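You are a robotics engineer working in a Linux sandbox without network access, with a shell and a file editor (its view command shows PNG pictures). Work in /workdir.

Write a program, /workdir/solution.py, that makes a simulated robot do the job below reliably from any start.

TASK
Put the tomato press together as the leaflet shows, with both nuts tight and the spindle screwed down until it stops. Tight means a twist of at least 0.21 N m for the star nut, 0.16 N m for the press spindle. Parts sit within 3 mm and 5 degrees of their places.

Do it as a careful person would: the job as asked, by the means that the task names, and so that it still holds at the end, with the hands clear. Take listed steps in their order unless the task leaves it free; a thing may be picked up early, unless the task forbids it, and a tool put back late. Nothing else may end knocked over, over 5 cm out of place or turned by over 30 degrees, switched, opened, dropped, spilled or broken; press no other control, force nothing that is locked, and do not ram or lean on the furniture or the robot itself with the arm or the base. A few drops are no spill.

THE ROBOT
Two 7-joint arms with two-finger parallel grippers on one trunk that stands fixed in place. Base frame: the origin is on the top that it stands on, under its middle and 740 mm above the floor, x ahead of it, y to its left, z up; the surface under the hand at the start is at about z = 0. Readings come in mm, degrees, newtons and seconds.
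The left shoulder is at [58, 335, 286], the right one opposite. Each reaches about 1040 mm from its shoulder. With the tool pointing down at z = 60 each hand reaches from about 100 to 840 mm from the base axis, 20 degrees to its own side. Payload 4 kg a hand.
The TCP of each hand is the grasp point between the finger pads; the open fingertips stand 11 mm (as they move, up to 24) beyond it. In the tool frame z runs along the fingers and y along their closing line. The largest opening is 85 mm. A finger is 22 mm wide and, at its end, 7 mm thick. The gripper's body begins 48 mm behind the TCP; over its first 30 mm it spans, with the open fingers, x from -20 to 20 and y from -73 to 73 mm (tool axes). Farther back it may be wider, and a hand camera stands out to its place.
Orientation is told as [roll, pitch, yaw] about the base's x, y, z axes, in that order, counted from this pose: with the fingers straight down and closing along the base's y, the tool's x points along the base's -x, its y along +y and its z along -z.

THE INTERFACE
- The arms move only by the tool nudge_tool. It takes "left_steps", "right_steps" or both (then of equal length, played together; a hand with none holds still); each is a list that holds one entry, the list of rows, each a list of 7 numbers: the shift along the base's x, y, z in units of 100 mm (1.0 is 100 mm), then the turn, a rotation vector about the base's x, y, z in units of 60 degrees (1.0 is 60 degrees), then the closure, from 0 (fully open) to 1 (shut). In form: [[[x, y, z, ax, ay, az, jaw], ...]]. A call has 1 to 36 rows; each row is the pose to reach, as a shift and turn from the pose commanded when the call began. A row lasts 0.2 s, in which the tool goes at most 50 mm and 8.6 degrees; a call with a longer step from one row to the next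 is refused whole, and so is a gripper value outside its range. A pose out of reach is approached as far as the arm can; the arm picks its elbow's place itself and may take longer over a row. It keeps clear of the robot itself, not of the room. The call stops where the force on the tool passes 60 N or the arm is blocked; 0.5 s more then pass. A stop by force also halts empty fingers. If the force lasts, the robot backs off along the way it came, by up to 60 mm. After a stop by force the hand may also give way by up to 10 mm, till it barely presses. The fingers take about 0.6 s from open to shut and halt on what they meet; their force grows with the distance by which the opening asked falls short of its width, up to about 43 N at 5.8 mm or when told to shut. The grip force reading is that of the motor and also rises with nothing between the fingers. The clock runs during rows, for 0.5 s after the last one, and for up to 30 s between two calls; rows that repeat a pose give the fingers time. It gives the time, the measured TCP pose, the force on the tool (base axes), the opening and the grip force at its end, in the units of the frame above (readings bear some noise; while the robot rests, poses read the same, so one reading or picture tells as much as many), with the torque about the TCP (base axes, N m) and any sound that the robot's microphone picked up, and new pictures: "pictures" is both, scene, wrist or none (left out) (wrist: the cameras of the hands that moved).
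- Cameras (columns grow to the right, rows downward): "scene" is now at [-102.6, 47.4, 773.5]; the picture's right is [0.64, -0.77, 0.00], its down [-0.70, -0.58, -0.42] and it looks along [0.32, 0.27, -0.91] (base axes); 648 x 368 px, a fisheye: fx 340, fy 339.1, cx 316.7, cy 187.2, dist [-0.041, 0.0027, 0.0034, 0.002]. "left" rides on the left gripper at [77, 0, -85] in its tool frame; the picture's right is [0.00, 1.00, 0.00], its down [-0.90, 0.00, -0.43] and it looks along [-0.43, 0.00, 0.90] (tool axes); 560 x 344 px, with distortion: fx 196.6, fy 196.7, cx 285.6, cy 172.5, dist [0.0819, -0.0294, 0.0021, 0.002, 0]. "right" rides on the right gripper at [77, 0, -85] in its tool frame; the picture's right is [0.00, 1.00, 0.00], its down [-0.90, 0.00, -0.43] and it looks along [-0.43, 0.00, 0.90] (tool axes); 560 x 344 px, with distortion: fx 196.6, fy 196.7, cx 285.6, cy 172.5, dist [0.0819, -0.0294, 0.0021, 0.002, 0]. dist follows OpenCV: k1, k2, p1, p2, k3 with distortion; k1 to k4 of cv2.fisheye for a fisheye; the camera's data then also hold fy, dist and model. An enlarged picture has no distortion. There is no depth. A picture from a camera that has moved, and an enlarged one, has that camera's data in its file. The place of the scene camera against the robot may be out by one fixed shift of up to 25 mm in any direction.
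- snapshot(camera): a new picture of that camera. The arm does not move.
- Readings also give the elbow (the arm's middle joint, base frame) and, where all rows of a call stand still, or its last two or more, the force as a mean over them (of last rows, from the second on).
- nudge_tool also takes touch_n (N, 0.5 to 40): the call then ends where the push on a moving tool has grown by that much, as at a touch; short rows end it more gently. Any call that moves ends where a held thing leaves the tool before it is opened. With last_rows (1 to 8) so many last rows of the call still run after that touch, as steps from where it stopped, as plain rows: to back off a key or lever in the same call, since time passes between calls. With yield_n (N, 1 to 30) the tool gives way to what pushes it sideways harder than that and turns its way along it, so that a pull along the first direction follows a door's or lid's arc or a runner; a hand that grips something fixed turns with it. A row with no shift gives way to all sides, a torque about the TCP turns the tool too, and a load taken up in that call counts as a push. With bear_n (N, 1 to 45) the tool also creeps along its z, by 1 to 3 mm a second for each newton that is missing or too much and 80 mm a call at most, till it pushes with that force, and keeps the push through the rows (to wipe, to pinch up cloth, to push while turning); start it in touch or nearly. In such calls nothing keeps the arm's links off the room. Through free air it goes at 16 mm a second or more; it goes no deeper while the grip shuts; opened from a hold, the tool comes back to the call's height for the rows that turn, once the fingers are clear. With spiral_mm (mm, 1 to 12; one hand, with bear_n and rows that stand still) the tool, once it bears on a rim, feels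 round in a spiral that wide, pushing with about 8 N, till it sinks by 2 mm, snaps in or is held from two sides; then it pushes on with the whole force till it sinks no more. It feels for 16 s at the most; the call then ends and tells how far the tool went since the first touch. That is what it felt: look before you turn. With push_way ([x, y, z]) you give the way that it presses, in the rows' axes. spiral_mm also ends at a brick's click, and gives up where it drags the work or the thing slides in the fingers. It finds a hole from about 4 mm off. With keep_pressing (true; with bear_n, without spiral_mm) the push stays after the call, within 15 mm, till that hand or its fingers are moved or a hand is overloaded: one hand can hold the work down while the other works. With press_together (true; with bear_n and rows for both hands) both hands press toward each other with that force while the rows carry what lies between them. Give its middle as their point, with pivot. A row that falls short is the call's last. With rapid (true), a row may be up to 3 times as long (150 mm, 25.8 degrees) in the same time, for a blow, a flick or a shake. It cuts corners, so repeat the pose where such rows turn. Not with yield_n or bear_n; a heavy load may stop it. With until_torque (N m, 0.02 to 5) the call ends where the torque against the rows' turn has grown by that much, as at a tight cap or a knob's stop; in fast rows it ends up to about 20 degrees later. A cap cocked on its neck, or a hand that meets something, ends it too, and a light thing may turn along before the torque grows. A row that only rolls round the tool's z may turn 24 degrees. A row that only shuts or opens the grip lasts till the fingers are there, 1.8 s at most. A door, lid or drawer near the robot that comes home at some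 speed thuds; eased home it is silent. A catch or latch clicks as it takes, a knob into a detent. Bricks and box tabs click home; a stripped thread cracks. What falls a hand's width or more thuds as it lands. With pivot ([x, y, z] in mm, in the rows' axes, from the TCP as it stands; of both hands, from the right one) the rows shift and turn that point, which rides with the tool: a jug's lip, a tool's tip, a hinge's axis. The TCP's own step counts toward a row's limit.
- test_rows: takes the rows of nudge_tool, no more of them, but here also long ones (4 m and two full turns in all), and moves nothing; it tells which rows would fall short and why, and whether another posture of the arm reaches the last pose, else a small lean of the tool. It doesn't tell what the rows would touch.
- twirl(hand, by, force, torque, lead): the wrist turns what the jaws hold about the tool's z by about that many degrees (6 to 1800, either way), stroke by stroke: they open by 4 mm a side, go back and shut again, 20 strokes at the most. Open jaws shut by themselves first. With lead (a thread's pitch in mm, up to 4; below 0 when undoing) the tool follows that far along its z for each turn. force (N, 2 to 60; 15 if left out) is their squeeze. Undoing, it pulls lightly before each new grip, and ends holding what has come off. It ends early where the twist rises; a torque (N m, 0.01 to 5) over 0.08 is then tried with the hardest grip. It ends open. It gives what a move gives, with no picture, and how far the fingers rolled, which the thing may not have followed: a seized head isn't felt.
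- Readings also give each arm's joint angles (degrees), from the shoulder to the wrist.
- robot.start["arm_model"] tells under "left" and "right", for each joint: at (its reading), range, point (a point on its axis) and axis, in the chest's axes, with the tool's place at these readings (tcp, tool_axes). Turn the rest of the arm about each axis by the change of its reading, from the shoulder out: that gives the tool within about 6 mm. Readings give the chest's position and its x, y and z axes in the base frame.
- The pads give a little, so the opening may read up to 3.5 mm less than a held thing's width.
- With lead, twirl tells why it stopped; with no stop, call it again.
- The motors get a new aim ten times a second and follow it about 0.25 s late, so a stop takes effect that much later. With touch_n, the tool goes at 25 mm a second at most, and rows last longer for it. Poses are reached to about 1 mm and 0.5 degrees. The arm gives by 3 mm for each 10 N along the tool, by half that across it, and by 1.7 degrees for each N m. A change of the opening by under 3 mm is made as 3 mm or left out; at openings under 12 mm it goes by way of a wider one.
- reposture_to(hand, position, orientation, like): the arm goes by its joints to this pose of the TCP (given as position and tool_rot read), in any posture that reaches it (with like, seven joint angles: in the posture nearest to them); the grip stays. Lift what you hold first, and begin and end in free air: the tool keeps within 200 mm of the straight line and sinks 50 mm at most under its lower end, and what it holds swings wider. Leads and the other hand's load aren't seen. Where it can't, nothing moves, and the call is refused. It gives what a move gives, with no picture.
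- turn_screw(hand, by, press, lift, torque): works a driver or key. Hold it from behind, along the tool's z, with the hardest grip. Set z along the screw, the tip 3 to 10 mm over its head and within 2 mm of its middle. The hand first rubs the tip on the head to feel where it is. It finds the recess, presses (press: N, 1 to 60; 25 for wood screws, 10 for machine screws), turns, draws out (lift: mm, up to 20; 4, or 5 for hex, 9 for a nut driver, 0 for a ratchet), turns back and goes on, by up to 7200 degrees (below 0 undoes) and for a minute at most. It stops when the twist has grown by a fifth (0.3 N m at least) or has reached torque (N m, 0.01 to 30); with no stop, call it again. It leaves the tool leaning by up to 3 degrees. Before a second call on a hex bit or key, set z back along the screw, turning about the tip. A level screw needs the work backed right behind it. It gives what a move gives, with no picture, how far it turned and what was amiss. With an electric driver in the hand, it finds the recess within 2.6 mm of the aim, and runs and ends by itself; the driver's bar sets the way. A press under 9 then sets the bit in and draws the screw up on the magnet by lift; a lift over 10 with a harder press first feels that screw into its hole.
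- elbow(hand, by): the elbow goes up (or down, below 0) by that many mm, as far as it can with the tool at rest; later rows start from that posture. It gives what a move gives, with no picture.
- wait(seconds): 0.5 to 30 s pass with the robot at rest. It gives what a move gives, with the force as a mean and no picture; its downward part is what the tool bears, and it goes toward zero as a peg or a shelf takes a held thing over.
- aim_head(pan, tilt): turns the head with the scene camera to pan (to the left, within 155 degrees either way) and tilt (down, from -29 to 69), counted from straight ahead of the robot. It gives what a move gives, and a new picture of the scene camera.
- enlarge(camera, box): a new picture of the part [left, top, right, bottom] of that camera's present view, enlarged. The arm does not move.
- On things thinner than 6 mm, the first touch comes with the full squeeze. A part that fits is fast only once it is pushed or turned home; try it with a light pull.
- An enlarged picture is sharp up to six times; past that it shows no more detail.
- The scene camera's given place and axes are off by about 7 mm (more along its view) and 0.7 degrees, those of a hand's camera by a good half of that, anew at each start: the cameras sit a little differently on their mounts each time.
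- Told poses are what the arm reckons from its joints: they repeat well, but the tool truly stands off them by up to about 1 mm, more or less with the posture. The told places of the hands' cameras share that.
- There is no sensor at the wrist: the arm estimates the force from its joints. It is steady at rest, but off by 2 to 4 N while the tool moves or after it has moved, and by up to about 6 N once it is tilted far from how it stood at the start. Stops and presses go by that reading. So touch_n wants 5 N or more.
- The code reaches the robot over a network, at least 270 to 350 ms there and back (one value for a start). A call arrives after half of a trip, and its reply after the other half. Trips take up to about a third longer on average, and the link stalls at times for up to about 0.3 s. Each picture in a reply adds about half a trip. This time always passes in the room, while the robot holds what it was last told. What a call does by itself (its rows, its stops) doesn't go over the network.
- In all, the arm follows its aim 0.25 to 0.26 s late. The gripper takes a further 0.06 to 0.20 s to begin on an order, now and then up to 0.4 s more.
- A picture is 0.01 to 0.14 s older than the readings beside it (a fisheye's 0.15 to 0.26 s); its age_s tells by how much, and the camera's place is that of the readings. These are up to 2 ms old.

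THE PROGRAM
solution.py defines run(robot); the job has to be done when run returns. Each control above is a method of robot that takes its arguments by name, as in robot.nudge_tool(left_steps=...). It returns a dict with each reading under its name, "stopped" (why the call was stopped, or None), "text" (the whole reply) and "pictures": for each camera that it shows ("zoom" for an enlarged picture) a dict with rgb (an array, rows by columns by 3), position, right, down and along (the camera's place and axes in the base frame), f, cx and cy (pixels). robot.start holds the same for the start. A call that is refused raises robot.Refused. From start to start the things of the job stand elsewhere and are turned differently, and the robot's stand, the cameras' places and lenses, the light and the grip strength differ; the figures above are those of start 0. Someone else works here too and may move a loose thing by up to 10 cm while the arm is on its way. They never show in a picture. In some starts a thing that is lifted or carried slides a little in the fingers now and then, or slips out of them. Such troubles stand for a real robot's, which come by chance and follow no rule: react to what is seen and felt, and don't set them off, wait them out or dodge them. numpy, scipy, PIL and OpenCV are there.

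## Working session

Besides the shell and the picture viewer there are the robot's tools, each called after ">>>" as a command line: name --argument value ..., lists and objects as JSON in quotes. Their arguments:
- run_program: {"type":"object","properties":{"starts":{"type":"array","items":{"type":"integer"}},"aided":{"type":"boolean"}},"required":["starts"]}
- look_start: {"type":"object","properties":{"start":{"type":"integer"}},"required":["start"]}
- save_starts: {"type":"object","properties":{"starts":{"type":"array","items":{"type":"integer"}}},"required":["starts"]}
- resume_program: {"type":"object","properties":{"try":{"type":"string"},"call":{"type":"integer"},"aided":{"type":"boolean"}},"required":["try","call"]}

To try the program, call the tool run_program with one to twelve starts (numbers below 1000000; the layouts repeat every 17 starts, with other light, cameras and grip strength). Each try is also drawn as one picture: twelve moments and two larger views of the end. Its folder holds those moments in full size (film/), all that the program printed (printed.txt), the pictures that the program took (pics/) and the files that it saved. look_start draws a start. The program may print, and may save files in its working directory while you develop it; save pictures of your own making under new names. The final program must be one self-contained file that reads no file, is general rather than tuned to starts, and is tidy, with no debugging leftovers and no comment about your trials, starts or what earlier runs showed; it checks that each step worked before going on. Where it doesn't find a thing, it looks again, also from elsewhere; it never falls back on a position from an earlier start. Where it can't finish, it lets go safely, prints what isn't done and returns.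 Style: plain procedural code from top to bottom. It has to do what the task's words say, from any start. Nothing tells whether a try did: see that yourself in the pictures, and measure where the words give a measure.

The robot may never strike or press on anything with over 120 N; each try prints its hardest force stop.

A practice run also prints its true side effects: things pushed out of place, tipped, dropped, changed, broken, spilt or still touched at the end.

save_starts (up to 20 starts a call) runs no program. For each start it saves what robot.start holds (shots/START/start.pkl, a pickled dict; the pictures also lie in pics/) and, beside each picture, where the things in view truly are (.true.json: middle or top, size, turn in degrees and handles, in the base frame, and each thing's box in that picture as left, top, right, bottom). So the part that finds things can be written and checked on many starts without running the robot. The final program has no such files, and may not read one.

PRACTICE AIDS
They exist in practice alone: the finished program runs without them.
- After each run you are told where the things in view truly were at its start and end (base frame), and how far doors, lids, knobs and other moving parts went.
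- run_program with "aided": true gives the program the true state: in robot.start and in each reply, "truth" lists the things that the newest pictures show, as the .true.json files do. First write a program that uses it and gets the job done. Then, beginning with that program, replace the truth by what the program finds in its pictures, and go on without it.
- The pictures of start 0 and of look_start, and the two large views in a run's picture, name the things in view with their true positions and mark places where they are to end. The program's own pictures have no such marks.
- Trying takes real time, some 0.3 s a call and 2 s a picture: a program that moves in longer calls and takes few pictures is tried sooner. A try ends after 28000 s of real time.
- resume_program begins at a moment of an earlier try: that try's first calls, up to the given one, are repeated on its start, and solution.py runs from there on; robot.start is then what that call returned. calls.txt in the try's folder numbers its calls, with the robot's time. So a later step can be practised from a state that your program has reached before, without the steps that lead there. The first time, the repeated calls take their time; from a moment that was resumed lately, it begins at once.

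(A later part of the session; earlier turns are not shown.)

```bash
cd /workdir && cat src/a_head.py src/h_find.py
```

```text
"""Put the tomato press together: plate, thrust block, ten staves, hoop, yoke, two nuts, spindle.

Lengths are in mm and angles in degrees. A pose is a 4x4 matrix in the robot's base frame.
"""
import functools

import cv2
import numpy as np
from scipy.spatial.transform import Rotation

cv2.setNumThreads(1)

S = {}  # everything that the program knows; filled in by run()

X, Y, Z = np.eye(3)
DOWN = np.diag([-1.0, 1.0, -1.0, 1.0])  # the tool with its fingers straight down


# ---------------------------------------------------------------- poses

def shift(x=0.0, y=0.0, z=0.0):
    pose = np.eye(4)
    pose[:3, 3] = x, y, z
    return pose


def turn(axis, degrees):
    return twist(np.r_[0, 0, 0, np.asarray(axis, float) * np.radians(degrees)])


def twist(six):
    """The pose with this shift and this rotation vector (radians)."""
    pose = shift(*six[:3])
    pose[:3, :3] = cv2.Rodrigues(np.array(six[3:], float))[0]
    return pose


def inv(pose):
    return np.linalg.inv(pose)


def apply(pose, points):
    """Points carried by one pose, or by each of a stack of poses."""
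    return points @ np.swapaxes(pose[..., :3, :3], -1, -2) + pose[..., None, :3, 3]


def unit(v):
    return v / np.maximum(np.linalg.norm(v, axis=-1, keepdims=True), 1e-9)


def rotvec(a, b):
    """The turn from pose a to pose b, about the base's axes, in degrees."""
    r = b[..., :3, :3] @ np.swapaxes(a[..., :3, :3], -1, -2)
    sine = np.stack([r[..., 2, 1] - r[..., 1, 2], r[..., 0, 2] - r[..., 2, 0], r[..., 1, 0] - r[..., 0, 1]], -1) / 2
    size = np.arctan2(np.linalg.norm(sine, axis=-1), (np.trace(r, axis1=-2, axis2=-1) - 1) / 2)
    return np.degrees(unit(sine + 2e-9 * Z) * size[..., None])


def distance(a, b):
    return np.linalg.norm(a[..., :3, 3] - b[..., :3, 3], axis=-1)


def angle(a, b):
    return np.linalg.norm(rotvec(a, b), axis=-1)


def lean(pose):
    """How far the pose's z axis is from plumb, up or down."""
    return np.degrees(np.arccos(np.minimum(np.abs(pose[..., 2, 2]), 1)))


def tilt_of(pose):
    """How far the pose's z axis is from straight up."""
    return np.degrees(np.arccos(np.clip(pose[..., 2, 2], -1, 1)))


def heading(v):
    return np.degrees(np.arctan2(v[..., 1], v[..., 0]))


def wrap(degrees):
    return (degrees + 180) % 360 - 180


def grid(*axes):
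    return np.stack(np.meshgrid(*axes, indexing='ij'), -1).reshape(-1, len(axes)).astype(float)


def span(low, high, step):
    return np.linspace(low, high, int(np.ceil((high - low) / step)) + 1)


def ring(radius, z=0.0, corners=32, phase=0.0):
    a = np.radians(phase + np.arange(corners) * 360 / corners)
    return np.c_[radius * np.cos(a), radius * np.sin(a), np.full(corners, float(z))]



# ---------------------------------------------------------------- finding things

def things(*kinds):
    return [thing for thing in S['things'] if thing['kind'] in kinds]


def lacking(kind):
    """Whether a thing of this kind is still to be found. One for which no plan could be made may be a mistake."""
    return sum(not thing.get('doubted') for thing in things(kind)) < COUNTS[kind]


def press_pose():
    return things('base')[0]['pose']


def middle_of(thing):
    return apply(thing['pose'], SHAPES[thing['kind']]['middle'][None])[0]


def blocks_of(some):
    return [(SHAPES[thing['kind']]['solids'], thing['pose']) for thing in some]


def on_table(points, margin=0.0):
    """Which points lie over the press's stretch of the table."""
    x, y, _ = np.moveaxis(apply(inv(things('room')[0]['pose']), points), -1, 0)
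    return (x > margin) & (x < TABLE_DEPTH - margin) & (y < -margin) & (y > margin - STRETCH)


def from_edges(points):
    """How far points are from the table's long edges, over which a thing could fall."""
    return TABLE_DEPTH / 2 - np.abs(apply(inv(things('room')[0]['pose']), points)[..., 0] - TABLE_DEPTH / 2)


def learn_table_tone(views):
    """The table's tone in each hand's camera, from the patch in front of the trunk."""
    patch = grid(span(80, 300, 10), span(-200, 450, 10), [0])
    for hand in {view['hand'] for view in views}:
        seen = [lookup(view['tone'], project(view, patch[in_sight(view, patch)])[0]) for view in views if view['hand'] == hand]
        S['table'][hand] = np.median(np.vstack(seen), 0)


def sort_colours(view):
    """Give each pixel a colour by how its tone differs from the table's."""
    tone = cv2.GaussianBlur(view['tone'], (0, 0), 0.7) - S['table'][view['hand']].astype(np.float32)
    for reach in (0.05, 0.03):
        plain = (np.abs(tone[::3, ::3, 1:]).max(2) < reach) & (np.abs(tone[::3, ::3, 0]) < 0.7) & (view['open'][::3, ::3] > 0)
        if plain.mean() > 0.06:
            tone -= np.median(tone[::3, ::3][plain], 0)
    bright, red, yellow = np.moveaxis(tone, 2, 0)
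    grey = np.abs(red) + np.abs(yellow) < 0.085
    weight = (grey & (view['open'] > 0) & (np.abs(bright) < 0.5))[::4, ::4].astype(np.float32)
    around = cv2.GaussianBlur(weight * bright[::4, ::4], (0, 0), 12) / (cv2.GaussianBlur(weight, (0, 0), 12) + 0.05)
    dim = (bright < cv2.resize(np.minimum(around, 0), bright.shape[::-1]) - 0.3) & (red + yellow < 0.03)
    blue = red + yellow < -0.085
    wood = (yellow + 0.25 * bright > 0.185) & (bright > -0.55) & (red > 0.06)
    view['colour'] = np.select([(red > 0.3) & (yellow < 0.5 * red - 0.08), wood, (yellow > 0.055) & (red > 0.06),
                                (blue & (bright < -0.05)) | dim, blue | (bright > 0.3), grey],
                               [RED, WOOD, BROWN, DARK, PALE, TABLE], OTHER).astype(np.uint8)


def match(kind, pose, shifts, views, step):
    """How well edges and colours bear out a thing at the pose, moved by each of the shifts, to within a step."""
    shape, total, weight = SHAPES[kind], 0.0, 0.0
    for view in views:
        edges, shown = edge_scores(shape, pose, shifts, view, step / max(grain(view, apply(pose, shape['middle'][None])[0]), 0.1))
        total, weight = total + edges * colour_scores(shape, pose, shifts, view) * shown, weight + shown
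    return total / (weight + 0.25)


def close_in(kind, pose, views, reach):
    """The best pose within reach of this one, moved and turned on the table."""
    middle = apply(pose, SHAPES[kind]['middle'][None])[0]
    shifts = grid(span(-reach, reach, reach / 4), span(-reach, reach, reach / 4), [0])
    turns = np.degrees(reach / SHAPES[kind]['radius']) * np.array([0, -0.3, 0.3, -0.6, 0.6, -1, 1])
    poses = [shift(*middle) @ turn(Z, a) @ shift(*-middle) @ pose for a in turns[:1 if looks_round(kind, pose) else 7]]
    scores = np.array([match(kind, turned, shifts, views, reach / 3) for turned in poses])
    best = np.unravel_index(scores.argmax(), scores.shape)
    return shift(*shifts[best[1]]) @ poses[best[0]], scores.max()


def looks_round(kind, pose):
    return kind in ROUND and lean(pose) < 10


def sweep(kind, rests, places, views, step):
    """For each place on the table, the best of these resting poses and its score."""
    scores = np.zeros((len(rests), len(places)))
    tiles = np.floor(places[:, :2] / max(0.45 * views[0]['eye'][2], 2 * SHAPES[kind]['radius'])) @ [1, 1000]
    for part in (tiles == key for key in np.unique(tiles)):
        middle = places[part].mean(0)
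        facing = [view for view in views if in_sight(view, places[part] + 10 * Z).any() or kind == 'leaflet']
        for n, rest in enumerate(rests if facing else []):
            scores[n, part] = match(kind, shift(*middle) @ rest, places[part] - middle, facing, step)
    poses = np.array(rests)[scores.argmax(0)]
    poses[:, :3, 3] += places
    return poses, scores.max(0)


def find_room(views):
    """The table with the wall at its end and the railing along its front, from where its colour shows."""
    seen = np.zeros(len(CELLS), np.uint8)
    for view in views:
        seen |= at_cells(view, (view['colour'] == TABLE) & view['open'])
    cells = CELLS[cv2.morphologyEx(seen.reshape(MAP_SIZE, -1), cv2.MORPH_OPEN, np.ones((9, 9), np.uint8)).ravel() > 0]
    rears, best = np.arange(-400, 1, 3), (0, 0, 0)
    for yaw in span(-90, 45, 0.5):
        across = np.sort(cells @ turn(Z, yaw)[:3, 0])
        counts = np.searchsorted(across, rears + TABLE_DEPTH - 10) - np.searchsorted(across, rears + 10)
        best = max(best, (counts.max(), yaw, rears[counts.argmax()]))
    pose = turn(Z, best[1]) @ shift(best[2])
    local = apply(inv(pose), cells)
    pose = pose @ shift(0, np.percentile(local[(local[:, 0] > 100) & (local[:, 0] < 500), 1], 99.7) + 5)
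    return dict(kind='room', pose=fit(SHAPES['room'], pose, views, [10, 10, 0, 0, 0, 1], reaches=(14, 8, 5, 3))[0])


def at_cells(view, mask):
    """Which cells of the table's map show within this mask."""
    pixels, depth = project(view, CELLS)
    return (lookup(255 * mask.astype(np.uint8), pixels) == 255) & (depth > 50) & (depth < 1000)


def find_leaflets(views):
    room = things('room')[0]['pose']
    places = apply(room, grid(span(400, 700, 20), span(-2000, -200, 20), [0]))
    poses, scores = sweep('leaflet', [turn(Z, heading(room[:, 0]) + a) for a in span(-15, 15, 5)], places, views, 18)
    found = []
    for _ in range(2):
        pose, score = close_in('leaflet', close_in('leaflet', poses[scores.argmax()], views, 24)[0], views, 8)
        scores[distance(poses, pose) < 420] = 0
        log('leaflet', round(score, 2), pose[:2, 3], heading(pose[:, 0]))  #dev
        if score > 0.22:
            found.append(dict(kind='leaflet', pose=fit(SHAPES['leaflet'], pose, views, [4, 4, 0, 0, 0, 1], reaches=(6, 4, 3))[0]))
    return found


def neighbours(thing):
    """The things that may hide a part of this one."""
    return [other for other in S['things'] if other is not thing and other['kind'] != 'room'
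            and np.linalg.norm(middle_of(other) - middle_of(thing)) < SHAPES[other['kind']]['radius'] + SHAPES[thing['kind']]['radius'] + 130]


def shown_spots(thing, view):
    """The thing's spots that face the camera, their colours, and which of them nothing hides."""
    points, colours = facing_spots(SHAPES[thing['kind']], thing['pose'], view)
    shown = in_sight(view, points)
    for solids, pose in blocks_of(neighbours(thing) + [thing]) if shown.any() else []:
        shown[shown] = ~hidden(solids, pose, view['eye'], points[shown] + 1.5 * unit(view['eye'] - points[shown]))
    return points, colours, shown


def colours_seen(thing, view):
    """How much of a thing is in sight, and which shares of that have its own colour and the table's."""
    points, colours, shown = shown_spots(thing, view)
    if not shown.any():
        return 0.0, 0.0, 0.0
    columns, rows = np.round(project(view, points[shown])[0]).astype(int).T
    found = view['colour'][rows, columns]
    return shown.mean(), np.mean(found & colours[shown] > 0), np.mean(found == TABLE)


def levelled(thing, view):
    """The nearest pose in which a part rests on the bare table, with its middle at the same place in the view."""
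    kind, pose = thing['kind'], thing['pose']
    spins = np.arange(0, 360, dict(stave=90, yoke=180).get(kind, 5))
    ups = np.array([(pose @ turn(Z, spin) @ turn(X, -tilt))[:3, 2] for spin, tilt in grid(spins, TOPPLED[kind])])
    up = ups[ups[:, 2].argmax()]
    rest = resting(kind, turn(unit(np.cross(up, Z)), np.degrees(np.arccos(min(up[2], 1)))) @ pose)
    place = ground(view, project(view, middle_of(thing)[None])[0], middle_of(dict(thing, pose=rest))[2])[0]
    return shift(*place[:2]) @ rest


def best_view(thing, views):
    """The view that shows a thing in most detail, and its blur there: a pixel's size, counted larger if a part is hidden."""
    blurs = [max(grain(view, middle_of(thing)), 0.2) / max(np.r_[shown_spots(thing, view)[2], 0].mean(), 1e-3) ** 2 for view in views]
    return views[np.argmin(blurs)], min(blurs)


def spout_first(pose, views):
    """This pose of the base or its opposite: the one with the spout where red has shown, till staves are in the press."""
    body = [solid for n, solid in enumerate(SHAPES['base']['solids']) if n != 2]
    for view in views if len(S['seated']) < 3 else []:
        for side in (1, -1):
            spots = apply(pose, side * grid([-5, 0, 5], [-100, -104, -108], [0]) + 27 * Z)
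            pixels = project(view, spots)[0]
            shown = in_sight(view, spots) & ~hidden(body, pose, view['eye'], ground(view, pixels))
            red, bare = (lookup(np.uint8(view['colour'] == colour), pixels)[shown].sum() for colour in (RED, TABLE))
            S['spout'] = S['spout'] - side * pose[:3, 1] * (float(red) - bare) / max(grain(view, spots[0]), 1)
    return pose @ turn(Z, 180 * (S['spout'] @ pose[:3, 1] > 0))


def settle(thing, views, reach):
    """Fit a thing to the best of the views. Returns whether edges and colours there bear it out."""
    kind, shape = thing['kind'], SHAPES[thing['kind']]
    view, thing['blur'] = best_view(thing, views)
    fine = max(0.8, 0.6 * grain(view, middle_of(thing)))
    options = dict(others=blocks_of(neighbours(thing)), reaches=np.geomspace(max(reach, 2 * fine), fine, 5))
    may_lean = kind == 'stave' or thing.get('fallen')
    pose = levelled(thing, view) if may_lean else thing['pose']
    pose, support = fit(shape, pose, [view], [5, 5, 0, 0, 0, 0 if looks_round(kind, pose) else 5],
                        frame=inv(pose) @ shift(*middle_of(dict(thing, pose=pose))), **options)
    if may_lean:
        free, free_support = fit(shape, thing['pose'], [view], [6, 6, 6, 8, 8, 8], frame=shift(*shape['middle']), **options)
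        sunk = room_at(apply(pose, thing_points(kind)), [thing]).min() < -3.5
        raised = apply(free - pose, shape['middle'][None])[0, 2] > (2 + 2 * fine) * min(1, 55 / shape['radius'])
        if free_support > support + (-0.05 if sunk else 0.08) and raised:
            pose, support = free, free_support
    thing['pose'] = spout_first(pose, views) if kind == 'base' and support > 0.35 else pose
    shown, own, bare = colours_seen(thing, view)
    thing.update(support=support, likeness=support * own)
    log('   fit', kind, middle_of(thing), 'tilt %.1f blur %.2f support %.2f shown %.2f own %.2f bare %.2f' % (tilt_of(pose), thing['blur'], support, shown, own, bare))  #dev
    return support > 0.35 and support * own > 0.33 and own > 0.65 and shown > 0.2


def explain(view, some):
    """Close the pixels that these things account for."""
    for thing in some:
        own = np.bitwise_or.reduce(SHAPES[thing['kind']]['spot_colours']) if thing['kind'] in COUNTS else 255
        size = 1 + int(np.clip(1.5 / grain(view, middle_of(thing)), 1, 6)) + 4 * (thing['kind'] not in COUNTS)
        view['open'] = view['open'] & ~(covered(view, blocks_of([thing]), size) & ((view['colour'] != WOOD) | (own & WOOD > 0)))


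def blobs(view, colour):
    """The open pixels of a colour, without those in thin streaks."""
    size = 3 + 2 * int(1.2 * view['f'] / view['eye'][2])
    return np.argwhere(cv2.erode((view['colour'] & colour > 0) * view['open'], np.ones((size, size), np.uint8)))[:, ::-1]


def search_step(kind):
    return np.clip(SHAPES[kind]['radius'] / 10, 3.5, 9)


def guesses(kind, rests, propped, rest_of):
    """Poses that a thing may have where its colour shows, with their scores; it has a propped pose only next to another thing."""
    colour, anchor, period = SIGNS[kind]
    radius, step = SHAPES[kind]['radius'], search_step(kind)
    poses, scores = [np.zeros((0, 4, 4))], [np.zeros(0)]
    signs = [blobs(view, colour) for view in rest_of]
    for n, rest in enumerate(rests + propped):
        x, y, z = apply(rest, np.array([anchor], float))[0]
        places = np.vstack([ground(view, pixels, z) for view, pixels in zip(rest_of, signs)])
        places = np.unique(np.round(places[on_table(places, 5)] / step) @ [1, 1j, 0]) * step
        places = np.c_[places.real, places.imag, 0 * places.real]
        if n >= len(rests) and len(places):
            places = places[room_at(places + z * Z, most=radius + 20) < radius + 10]
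        if len(places) > 3:
            yaws = [0] if looks_round(kind, rest) else span(0, 360 if propped else period, np.degrees(1.6 * step / radius))[1:]
            found = sweep(kind, [turn(Z, a) @ shift(-x, -y) @ rest for a in yaws], places, rest_of, step)
            poses, scores = poses + [found[0]], scores + [found[1]]
    return np.vstack(poses), np.concatenate(scores)


def discover(kind, views, rest_of):
    """Search what is left of the views for more things of a kind."""
    anchor, step = np.array([SIGNS[kind][1]], float), search_step(kind)
    poses, scores = guesses(kind, [resting(kind, turn(X, tilt), support) for tilt, support in RESTS.get(kind, [(0, 0)])], [], rest_of)
    for _ in range(3 * COUNTS[kind] + 1):
        if not len(scores) or scores.max() < 0.1 or not lacking(kind):
            break
        guess = poses[scores.argmax()]
        scores[(distance(poses, guess) < 3 * step) & (angle(poses, guess) < 25)] = 0
        pose, score = close_in(kind, guess, rest_of, step)
        thing = dict(kind=kind, pose=pose)
        if score > 0.15 and settle(thing, views, step):
            log('   new', kind, 'score %.2f' % score)  #dev
            S['things'].append(thing)
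            points = apply(poses, anchor)[:, 0]
            before = np.sum([in_sight(view, points) for view in rest_of], 0)
            for view in rest_of:
                explain(view, [thing])
            scores *= np.sum([in_sight(view, points) for view in rest_of], 0) > 0.5 * before


def unexplained_on_press(view):
    """Like unexplained, but the press stays open, and only those of its edges count that its parts don't account for."""
    press = things('base') + S['seated']
    rest = {key: value for key, value in view.items() if isinstance(key, str)}
    rest['open'] = unexplained(view)['open'] | view['open'] & covered(view, blocks_of(press), 6)
    rest['fresh'] = np.ones(view['open'].shape, np.uint8)
    for thing in press:
        shape, width = SHAPES[thing['kind']], 2 + int(2 / grain(view, middle_of(thing)))
        index = shown_edges(shape, thing['pose'], view, blocks_of(neighbours(thing)), 2000)
        ends = [project(view, apply(thing['pose'], shape['points'][index] + mm * shape['along'][index]))[0] for mm in (-2, 2)]
        cv2.polylines(rest['fresh'], np.round(np.stack(ends, 1)).astype(np.int32), False, 0, width)
    explain(rest, loose('stave', 'plate', 'block'))
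    return rest


def discover_fallen(kind, views):
    """Search the views for parts of a kind that may lie in any way, on the table or on other things."""
    step, rest_of = search_step(kind), [unexplained_on_press(view) for view in views]
    rests = [turn(X, tilt) for tilt in TOPPLED[kind]] + [turn(Y, 90)] * (kind == 'stave')
    if kind == 'yoke':
        propped = [turn(Y, pitch) @ turn(X, roll) for pitch, roll in grid(span(0, 24, 6), span(-90, 90, 30))]
    elif kind == 'stave':
        propped = [turn(X, tilt) @ turn(Z, spin) for tilt, spin in grid(span(6, 90, 12), span(0, 150, 30))]
    else:
        propped = [turn(X, tilt) for tilt in span(0, 180, 15)]
    poses, scores = guesses(kind, [resting(kind, rest) for rest in rests],
                            [resting(kind, rest, support) for rest in propped for support in (0, 28, 70, 115)], rest_of)
    best = np.argsort(-scores)[:3000]
    poses, scores = poses[best], scores[best]
    if len(best):
        scores *= np.percentile(room_at(apply(poses, thing_points(kind)[::3])), 15, axis=1) > -4
    found = []
    while len(scores) and scores.max() > 0.1 and len(found) < 30:
        thing = dict(kind=kind, pose=close_in(kind, poses[scores.argmax()], rest_of, step)[0], fallen=True)
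        scores[(distance(poses, poses[scores.argmax()]) < 3 * step) & (angle(poses, poses[scores.argmax()]) < 20)] = 0
        likely = settle(thing, views, step) and settle(thing, views, step / 2) and thing['support'] > 0.58
        found.append((likely * thing['likeness'] * match(kind, thing['pose'], np.zeros((1, 3)), rest_of, 1.5)[0], thing))
        log('      cand', found[-1][0] * 100)  #dev
    for score, thing in sorted(found, key=lambda each: -each[0]):
        points = apply(thing['pose'], thing_points(kind))
        if (score > 0.14 and lacking(kind) and np.percentile(room_at(points), 5) > -3
                and max(in_sight(view, points).mean() for view in rest_of) > 0.6):
            log('   fallen', kind, middle_of(thing), tilt_of(thing['pose']), '%.2f %.2f' % (thing['support'], score), check(thing))  #dev
            S['things'].append(thing)
            for view in rest_of:
                explain(view, [thing])


def unexplained(view):
    """A copy of the view in which only the table, and what is on it but not yet known, is open."""
    rest = dict(view, open=view['open'] & covered(view, [([cuboid(4, TABLE_DEPTH - 4, -1900, -2, 0, 1)], things('room')[0]['pose'])]))
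    explain(rest, [thing for thing in S['things'] if thing['kind'] != 'room'])
    return rest


def forget(thing):
    S['things'] = [other for other in S['things'] if other is not thing]


def known(thing):
    return any(other is thing for other in S['things'])


def loose(*kinds):
    """The things of these kinds that are neither in a hand nor in the press."""
    return [thing for thing in things(*kinds) if not thing.get('hand') and 'seat' not in thing]


def follow_base():
    """What sits in the press goes where its base is."""
    S['things'] = [thing for thing in S['things'] if 'seat' not in thing]
    for base in things('base'):
        for thing in S['seated']:
            thing['pose'] = base['pose'] @ thing['seat']
        S['things'] += S['seated']


def move_press(pose):
    things('base')[0]['pose'] = pose
    follow_base()


def recheck(views, wanted):
    """Fit the loose things anew where the views cast doubt on them or show them better, and forget those that they don't bear out.

    Returns the forgotten things that may be there all the same.
    """
    unsure = []
    for thing in sorted(loose(*COUNTS), key=lambda thing: -middle_of(thing)[2]):
        view, blur = best_view(thing, views)
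        shown, own, bare = colours_seen(thing, view)
        before = dict(thing)
        doubt = (blur < 0.8 * thing['blur'] or bare > 0.15 or own < 0.6) and not (thing['kind'] == 'base' and S['seated'])
        if shown < 0.25 or not (thing is wanted or doubt):
            continue
        borne_out = bare < 0.6 and (settle(thing, [view], np.clip(3 * thing['blur'], 3, 9)) or thing['support'] > 0.7 + bare / 3)
        if not borne_out or thing is wanted and thing.get('fallen') and thing['support'] < 0.55:
            thing.update(before)
            if blur < 2.5 or bare > 0.6:
                log('   gone', thing['kind'], middle_of(thing), 'shown %.2f own %.2f bare %.2f' % (shown, own, bare))  #dev
                forget(thing)
                unsure += [thing] * int(bare < 0.45 and thing is not wanted)
    return unsure


def notice(views, wanted=None, fallen=None):
    """Bring the things up to date with these views; the wanted one is fitted anew in any case, and one kind may have fallen."""
    for view in views:
        sort_colours(view)
    unsure = recheck(views, wanted)
    kept = list(S['things'])
    follow_base()
    if not things('base'):
        discover('base', views, [unexplained(view) for view in views])
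        follow_base()
    if fallen and lacking(fallen):
        discover_fallen(fallen, views)
    missing = [kind for kind in COUNTS if lacking(kind) and kind != 'base' and (things('base') or not S['seated'])]
    rest_of = [unexplained(view) for view in views] if missing else []
    for kind in missing:
        discover(kind, views, rest_of)
    for thing in unsure:
        new = [other for other in things(thing['kind']) if all(other is not old for old in kept)]
        if lacking(thing['kind']) and all(np.linalg.norm(middle_of(other) - middle_of(thing)) > 45 for other in new):
            S['things'].append(thing)
            kept.append(thing)
    S['things'] = [thing for thing in S['things'] if not thing.get('doubted') or lacking(thing['kind'])]
    follow_base()


def map_clutter(views):
    """How far each cell of the table's map is from what else lies about."""
    strange, bare = np.zeros((2, len(CELLS)), bool)
    for view in views:
        rest = unexplained(view)
        strange |= at_cells(rest, (rest['colour'] & (PALE | BROWN | OTHER) > 0) & rest['open'])
        bare |= at_cells(view, (view['colour'] == TABLE) & view['open'])
    clutter = cv2.morphologyEx((strange & ~bare).reshape(MAP_SIZE, -1).astype(np.uint8), cv2.MORPH_OPEN, np.ones((3, 3), np.uint8))
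    S['clutter'] = 5 * cv2.distanceTransform(1 - clutter, cv2.DIST_L2, 3) - 12
```

```bash
cd /workdir && cat src/j_handle.py
```

```text
# ---------------------------------------------------------------- taking and setting down

def box_round(thing, margin):
    low, high, _ = bounds(thing)
    return grid(*zip(low - margin * (X + Y), high + margin * (X + Y)))


def examine(hand, thing, margin):
    """Look at a thing and at what is around it. Returns whether it is still there."""
    notice([look(hand, box_round(thing, margin))], thing, thing['kind'] if thing.get('fallen') else None)
    return known(thing)


def feel(hand, goal, newtons=8, via=None):
    """Go slowly to the goal, or till the hand meets something. Returns how far short it ended."""
    start = tool_pose(hand)
    play(hand, line(start, goal, 5) if via is None else line(start, via, 5, 3) + line(via, goal, 5), touch_n=newtons)
    log('  feel', (S['read']['stopped'] or '')[:17], (tool_pose(hand) - goal)[:3, 3], force(hand))  #dev
    return distance(tool_pose(hand), goal)


def draw_back(hand, length=APPROACH):
    play(hand, line(tool_pose(hand), tool_pose(hand) @ shift(0, 0, -length), 20))


def approach(plan):
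    """Look at a thing from above and from near by, and end with the hand before it. Returns the plan as it is then, or None."""
    hand, thing = plan['hand'], plan['thing']
    for height, margin in ((SAFE_HEIGHT, 110), (0, 20), (0, None)):
        tool = thing['pose'] @ plan['grip']['pose']
        near = tool @ shift(0, 0, -APPROACH)
        aim_jaws(hand, plan['grip']['opening'])
        if (distance(tool_pose(hand), near) > 6 or angle(tool_pose(hand), near) > 6) and not go_over(hand, tool, height, APPROACH):
            S['shunned'].append(tool)
            return None
        if margin:
            if not examine(hand, thing, margin):
                return None
            plan = plan_move(hand, thing, plan['task']) or plan['aim'] == DRAGGING and plan_drag(hand, thing, plan['task'])
            if not plan:
                return None
    return plan


def drag(plan):
    """Press the fingertips on a thing and draw it over the table."""
    hand, thing = plan['hand'], plan['thing']
    tool = thing['pose'] @ plan['grip']['pose']
    log(' drag', middle_of(thing), plan['slide'], 'lean', lean(tool), 'open', plan['grip']['opening'], check(thing))  #dev
    if feel(hand, shift(0, 0, -1) @ tool, via=tool @ shift(0, 0, 6 - APPROACH)) < 4:
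        start = tool_pose(hand)
        play(hand, [start] * 4 + line(start, shift(*plan['slide']) @ start, 6), bear_n=9, push_way=[0, 0, -1])
        log('  dragged', (tool_pose(hand) - start)[:3, 3], force(hand), S['read']['stopped'])  #dev
        thing.update(pose=shift(*(tool_pose(hand) - start)[:2, 3]) @ thing['pose'], blur=3.0)
    S['shunned'].append(tool)
    draw_back(hand)
    examine(hand, thing, 80)


def pick(plan):
    """Grip a thing and lift it. Returns whether the hand holds it."""
    hand, thing, grip = plan['hand'], plan['thing'], plan['grip']
    tool, shifts = thing['pose'] @ grip['pose'], way_out(hand, thing, grip)
    log(' pick', thing['kind'], hand, middle_of(thing), 'aim', plan['aim'], 'lean', lean(tool), 'open', grip['opening'], check(thing))  #dev
    if feel(hand, tool, via=tool @ shift(0, 0, 6 - APPROACH)) < 3:
        set_jaws(hand, 0)
        log('  gap', gap(hand), force(hand), (tool_pose(hand) - tool)[:3, 3])  #dev
        if -5 < gap(hand) - grip['width'] < 3:
            thing.update(hand=hand, grip=inv(grip['hold']), width=gap(hand), origin=thing['pose'], fallen=False, doubted=False)
            S['held'][hand] = thing
            corners = [tool_pose(hand)] + [shift(*step) @ tool for step in shifts]
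            play(hand, [pose for a, b in zip(corners[:-1], corners[1:]) for pose in line(a, b, 14)])
            log('  lifted', gap(hand), force(hand), S['read']['left_wrist_torque'])  #dev
            return still_held(hand)
        set_jaws(hand, max(grip['opening'], gap(hand) + 6))
    S['shunned'].append(tool)
    draw_back(hand)
    return False


def lose(hand, thing):
    """Note that a part has fallen near the hand and has to be found anew."""
    log('  lost', thing['kind'], gap(hand))  #dev
    forget(thing)
    S['fallen'].add(thing['kind'])
    S['dropped'].append((hand, thing['kind'], tool_pose(hand)[:3, 3]))


def still_held(hand):
    """Whether the load is still between the fingers."""
    if S['held'][hand] and gap(hand) < 2.5:
        lose(hand, S['held'][hand])
        S['held'][hand] = None
    return S['held'][hand] is not None


def fit_load(thing, view):
    """The pose of a thing that may have slid or turned between the pads, and how well the view bears it out."""
    kind, tool = thing['kind'], view['tool']
    shape, slides = LOBED.get(kind, SHAPES[kind]), grid(span(-12, 12, 1), [0], span(-8, 17, 1))
    pitches = dict(nut=[0], spindle=span(-18, 18, 3)).get(kind, span(-20, 20, 1 if shape['radius'] > 60 else 2))
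    spins = dict(nut=span(-21, 21, 3), spindle=span(-28, 28, 7)).get(kind, span(-21, 21, 7) if kind == 'stave' and thing['width'] > 20 else [0])
    turns = grid(pitches, span(-6, 6, 3) if kind == 'spindle' else [0], spins)
    turned = [tool @ turn(Y, pitch) @ turn(X, roll) @ thing['grip'] @ turn(Z, spin) for pitch, roll, spin in turns]
    scores = np.array([edge_scores(shape, pose, slides @ tool[:3, :3].T, view, 1 / grain(view, tool[:3, 3]), 200)[0] for pose in turned])
    scores -= 0.004 * (np.linalg.norm(slides, axis=1) + np.linalg.norm(turns * [1, 1, kind not in LOBED], axis=1)[:, None])
    best = {len(turned) // 2, *np.argsort(-scores.max(1))[:5 + len(turned) // 50]}
    guesses = [tool @ thing['grip']] + [shift(*tool[:3, :3] @ slides[scores[n].argmax()]) @ turned[n] for n in best]
    slack = [1, 0.4, 1] + [0 if kind == 'nut' else 1] * 3  # a nut is too short to show how it leans
    fits = [fit(shape, guess, [view], slack, reaches=(2, 1.4, 1.0, 0.6, 0.4), frame=inv(guess) @ tool) for guess in guesses]
    if kind in LOBED:
        fits = [(pose @ turn(Z, -heading((inv(guesses[0]) @ pose)[:, 0])), support) for pose, support in fits]
    return max(fits, key=lambda each: each[1] - 0.008 * (angle(each[0], guesses[0]) + distance(each[0], guesses[0])))


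def check_load(hand):
    """See how the load sits between the fingers. Returns whether it is there."""
    if not still_held(hand):
        return False
    thing = S['held'][hand]
    corners = apply(thing['grip'], SHAPES[thing['kind']]['corners'])
    view = look(hand, apply(tool_pose(hand), np.vstack([corners + [x, 0, z] for x, z in grid([-13, 13], [-10, 18])])))
    pose, support = fit_load(thing, view)
    change = inv(view['tool']) @ pose @ inv(thing['grip'])  #dev
    log('  load', thing['kind'], change[:3, 3], rotvec(np.eye(4), change), 'support', '%.2f' % support, check(dict(thing, pose=pose)))  #dev
    if support > 0.4:
        thing['grip'] = inv(view['tool']) @ pose
    return True


def let_go(hand, spare):
    """Open the fingers by this much and draw them off the load."""
    thing = S['held'][hand]
    thing.update(pose=tool_pose(hand) @ thing['grip'], hand=None, blur=1.0)
    S['held'][hand] = None
    set_jaws(hand, max(thing['width'] + spare, gap(hand)))
    draw_back(hand)


def carry_over(hand, pose, height):
    """Carry the load to above this pose of it and see how it sits in the hand. Returns whether it got there."""
    tool = pose @ inv(S['held'][hand]['grip'])
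    if go_over(hand, tool, height):
        return check_load(hand)
    if still_held(hand):
        S['shunned'].append(tool)
    return False


def lower(hand, pose):
    """Set the load down at this pose, if the way there is clear and the place is still free."""
    thing = S['held'][hand]
    if not carry_over(hand, pose, SAFE_HEIGHT):
        return
    notice([look(hand)])
    if (pose is thing['origin'] or load_room(hand, thing, pose[None])[0] > 5) and carry_over(hand, pose, 18):
        tool = pose @ inv(thing['grip'])
        play(hand, line(tool_pose(hand), shift(0, 0, 8) @ tool, 10), touch_n=12)
        feel(hand, shift(0, 0, -1.5) @ tool, 6)
        if still_held(hand):
            let_go(hand, 12)
            thing.update(pose=pose, placed=pose is not thing['origin'], fallen=not right_way_up(dict(thing, pose=pose)) and thing['kind'] != 'stave')


def set_down(plan):
    """Put the load on a free place from which it can be taken better; or else back where it was, or else straight down."""
    hand, thing = plan['hand'], plan['thing']
    for attempt in range(6):
        if still_held(hand):
            grip = dict(plan['grip'], hold=inv(thing['grip']))
            task = plan['task'] if plan['aim'] and attempt < 3 else dict(plan['task'], costs=None)
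            pose = best_spot(hand, thing, grip, tool_pose(hand), plan['aim'] or FINAL, task)[0] if things('base') else None
            lower(hand, thing['origin'] if pose is None or attempt == 5 else pose)
    if thing['pose'] is thing['origin']:
        S['shunned'] += [thing['origin'] @ plan['grip']['pose']] * 2
    if still_held(hand):
        feel(hand, shift(0, 0, -lowest(hand, tool_pose(hand))) @ tool_pose(hand))
        let_go(hand, 12)
        lose(hand, thing)


# ---------------------------------------------------------------- mounting

def press_top():
    return max(bounds(thing)[1][2] for thing in things('base') + S['seated'])


def fit_base(pose, view):
    move_press(pose)
    return fit(SHAPES['base'], pose, [view], [3, 3, 1, 0, 0, 2], blocks_of(neighbours(things('base')[0])), (5, 3, 2, 1.2, 0.8, 0.6))


def locate_press(hand, seat):
    """Fit the base closely to a new picture that shows this seat, too. Returns whether it is about where it was thought."""
    base = things('base')[0]
    marks = np.vstack([ring(95, 32, 12), grid([-POST - 12, POST + 12], [0], [14, 112]), seat[:3, 3] + grid(*[[-20, 20]] * 3)])
    view, level = look(hand, apply(base['pose'], marks)), shift(0, 0, -base['pose'][2, 3]) @ base['pose']
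    fits = [fit_base(level, view)]
    for yaw, reach in grid(span(-8, 8, 2), [15, 45]) if fits[0][1] < 0.7 else []:
        shifts, turned = grid(span(-reach, reach, 2.5), span(-reach, reach, 2.5), [0]), level @ turn(Z, yaw)
        scores = edge_scores(SHAPES['base'], turned, shifts, view, 2.5 / grain(view, level[:3, 3]), 300)[0]
        fits.append(fit_base(shift(*shifts[scores.argmax()]) @ turned, view))
    pose, support = max(fits, key=lambda each: each[1])
    log('  base', (pose - level)[:3, 3], rotvec(level, pose), pose[2, 3], 'support', '%.2f' % support, check(dict(base, pose=pose)))  #dev
    if support < 0.55:
        move_press(level)
        notice([look(hand)], base)
        return False
    sort_colours(view)
    base['blur'] = 0.1
    move_press(spout_first(pose, [view]))
    return distance(pose, level) + 2 * angle(pose, level) < 15


def shift_press(plan):
    """Take the press by a post and slide it over the table."""
    hand, grip = plan['hand'], plan['grip']
    aim_jaws(hand, 40)
    for height in (press_top(), 0):
        if not go_over(hand, press_pose() @ grip['pose'], height, APPROACH) or not locate_press(hand, np.eye(4)):
            return
    tool = press_pose() @ grip['pose']
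    log(' shift', plan['slide'], hand, lean(tool))  #dev
    if feel(hand, tool, via=tool @ shift(0, 0, 6 - APPROACH)) < 3:
        set_jaws(hand, 0)
        start = tool_pose(hand)
        log('  gap', gap(hand), force(hand))  #dev
        if abs(gap(hand) - grip['width']) < 4:
            play(hand, line(start, shift(*plan['slide']) @ start, 4))
            log('  shifted', (tool_pose(hand) - start)[:3, 3], force(hand))  #dev
            move_press(shift(*(tool_pose(hand) - start)[:2, 3]) @ press_pose())
        set_jaws(hand, 40)
    draw_back(hand)
    locate_press(hand, np.eye(4))


def off_seat(hand, seat):
    """How far the load is beside its seat, and how far above it."""
    x, y, z = (inv(press_pose()) @ tool_pose(hand) @ S['held'][hand]['grip'])[:3, 3] - seat[:3, 3]
    return np.hypot(x, y), z


def bring_over(hand, seat):
    """Carry the load to just above where it meets the press, by way of a look at both. Returns whether it is there."""
    thing = S['held'][hand]
    for _ in range(3):
        if not things('base') or not carry_over(hand, press_pose() @ seat, press_top() + 14):
            return False
        if locate_press(hand, seat):
            tool = press_pose() @ seat @ inv(thing['grip'])
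            play(hand, line(tool_pose(hand), shift(0, 0, tool_pose(hand)[2, 3] - tool[2, 3]) @ tool, 10))
            return feel(hand, shift(0, 0, ENTRY[thing['kind']] + 7) @ tool) < 3
    return False


def push_home(hand, seat):
    """Lower the load onto its seat; if it catches, feel round for it or try a little aside. Returns whether it went in."""
    thing = S['held'][hand]
    kind, entry = thing['kind'], ENTRY[thing['kind']]
    caught = max(2.5, 0.4 * entry)
    for aside in np.vstack([np.zeros(3), ring(2, 0, 4)[[1, 3, 0, 2]]]):
        if not check_load(hand) or not locate_press(hand, seat):
            return False
        tool = press_pose() @ seat @ shift(*aside) @ inv(thing['grip'])
        play(hand, line(tool_pose(hand), shift(0, 0, entry + 5) @ tool, 10))
        feel(hand, shift(0, 0, -12 if kind in THREADS else -6) @ tool)
        log('  seat height', np.array(off_seat(hand, seat)))  #dev
        # feeling round would swing a stave between the pads
        if still_held(hand) and off_seat(hand, seat)[1] > caught and kind != 'stave':
            play(hand, [tool_pose(hand)] * 3, bear_n=10, spiral_mm=4, push_way=[0, 0, -1])
            log('  spiral', S['read']['stopped'], (inv(press_pose()) @ tool_pose(hand) @ thing['grip'])[:3, 3] - seat[:3, 3])  #dev
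        if still_held(hand) and off_seat(hand, seat)[1] > 2.5:
            feel(hand, shift(0, 0, -7 - off_seat(hand, seat)[1]) @ tool_pose(hand), 12)
        if not still_held(hand):
            return False
        beside, above = off_seat(hand, seat)
        if beside < 7 and -8 < above < caught:
            return True
        play(hand, line(tool_pose(hand), shift(0, 0, entry + 7 - above) @ tool_pose(hand), 8))
    return False


def tighten(hand, thing, seat):
    """Screw down what is between the fingers. Returns whether it stopped, twice running, at the twist that makes it tight."""
    thread, stops = THREADS[thing['kind']], 0
    for _ in range(14):
        stopped = command('twirl', hand=hand, by=400, force=20, torque=thread['torque'], lead=thread['pitch']) or ''
        log('  twirl', S['read']['text'][S['read']['text'].find('fingers rolled'):], (inv(press_pose()) @ tool_pose(hand))[:3, 3] - seat[:3, 3] * [1, 1, 0], joints(hand), check(dict(thing, pose=press_pose() @ seat)))  #dev
        stops = stops + 1 if 'torque asked' in stopped else 0
        if stops == 2 or 'nothing' in stopped:
            break
        # the wrist strays over many strokes, so the open fingers go back to the thread's axis
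        aim_jaws(hand, max(thing['width'] + 10, gap(hand)))
        start = wound_back(hand, thing['kind'], (press_pose() @ seat)[:3, 3])
        play(hand, polar_way(hand, to_polar(hand, tool_pose(hand)), to_polar(hand, start)))
    return stops == 2


def inspect(hand, thing):
    """Where a new picture shows a part that should be on its seat, how well it bears that out, and whether that is off the seat."""
    view = look(hand, box_round(dict(thing, pose=shift(0, 0, 8) @ thing['pose']), 25))
    slack = [0.7, 0.7, 3, 1, 1, 1] if thing['kind'] in THREADS else [3, 3, 3, 2, 2, 2]
    fits = [fit(SHAPES[thing['kind']], shift(0, 0, up) @ thing['pose'], [view], slack, blocks_of(neighbours(thing))) for up in (0, 5, 10, 16, 23)]
    pose, support = max(fits, key=lambda each: each[1] - 0.006 * distance(each[0], thing['pose']))
    off = middle_of(dict(thing, pose=pose)) - middle_of(thing)
    log('  sits', off, lean(pose), 'support', '%.2f' % support, check(thing))  #dev
    return pose, support, support > 0.5 and (np.linalg.norm(off[:2]) > 4 or off[2] > 5.5 or lean(pose) > 5)


def note_seated(thing, seat, slack=False):
    thing.update(seat=seat, slack=slack)
    S['seated'].append(thing)
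    follow_base()


def mount(plan):
    """Put the load on its seat in the press. Returns whether it is there."""
    hand, thing = plan['hand'], plan['thing']
    kind, tight = thing['kind'], False
    seat, cost = best_seat(hand, thing, plan['grip'], tool_pose(hand), plan['task']['seats'])
    if cost > 99:
        return False
    if not bring_over(hand, seat) or not push_home(hand, seat):
        if S['held'][hand]:
            S['dropped'].append((hand, kind, tool_pose(hand)[:3, 3]))  # another part may have fallen in its way
        return False
    if kind in THREADS:
        tight = tighten(hand, thing, seat)
        seat = shift(0, 0, THREADS[kind]['end'] - seat[2, 3]) @ seat
    let_go(hand, 8)
    if kind in THREADS:
        locate_press(hand, seat)
    thing['pose'] = press_pose() @ seat if things('base') else thing['pose']
    pose, support, astray = inspect(hand, thing)
    if tight or support > 0.28 and not astray:
        note_seated(thing, seat, kind in THREADS and (astray or not tight))
    elif astray:
        thing.update(pose=pose, fallen=True)
    else:
        lose(hand, thing)
    return 'seat' in thing
```

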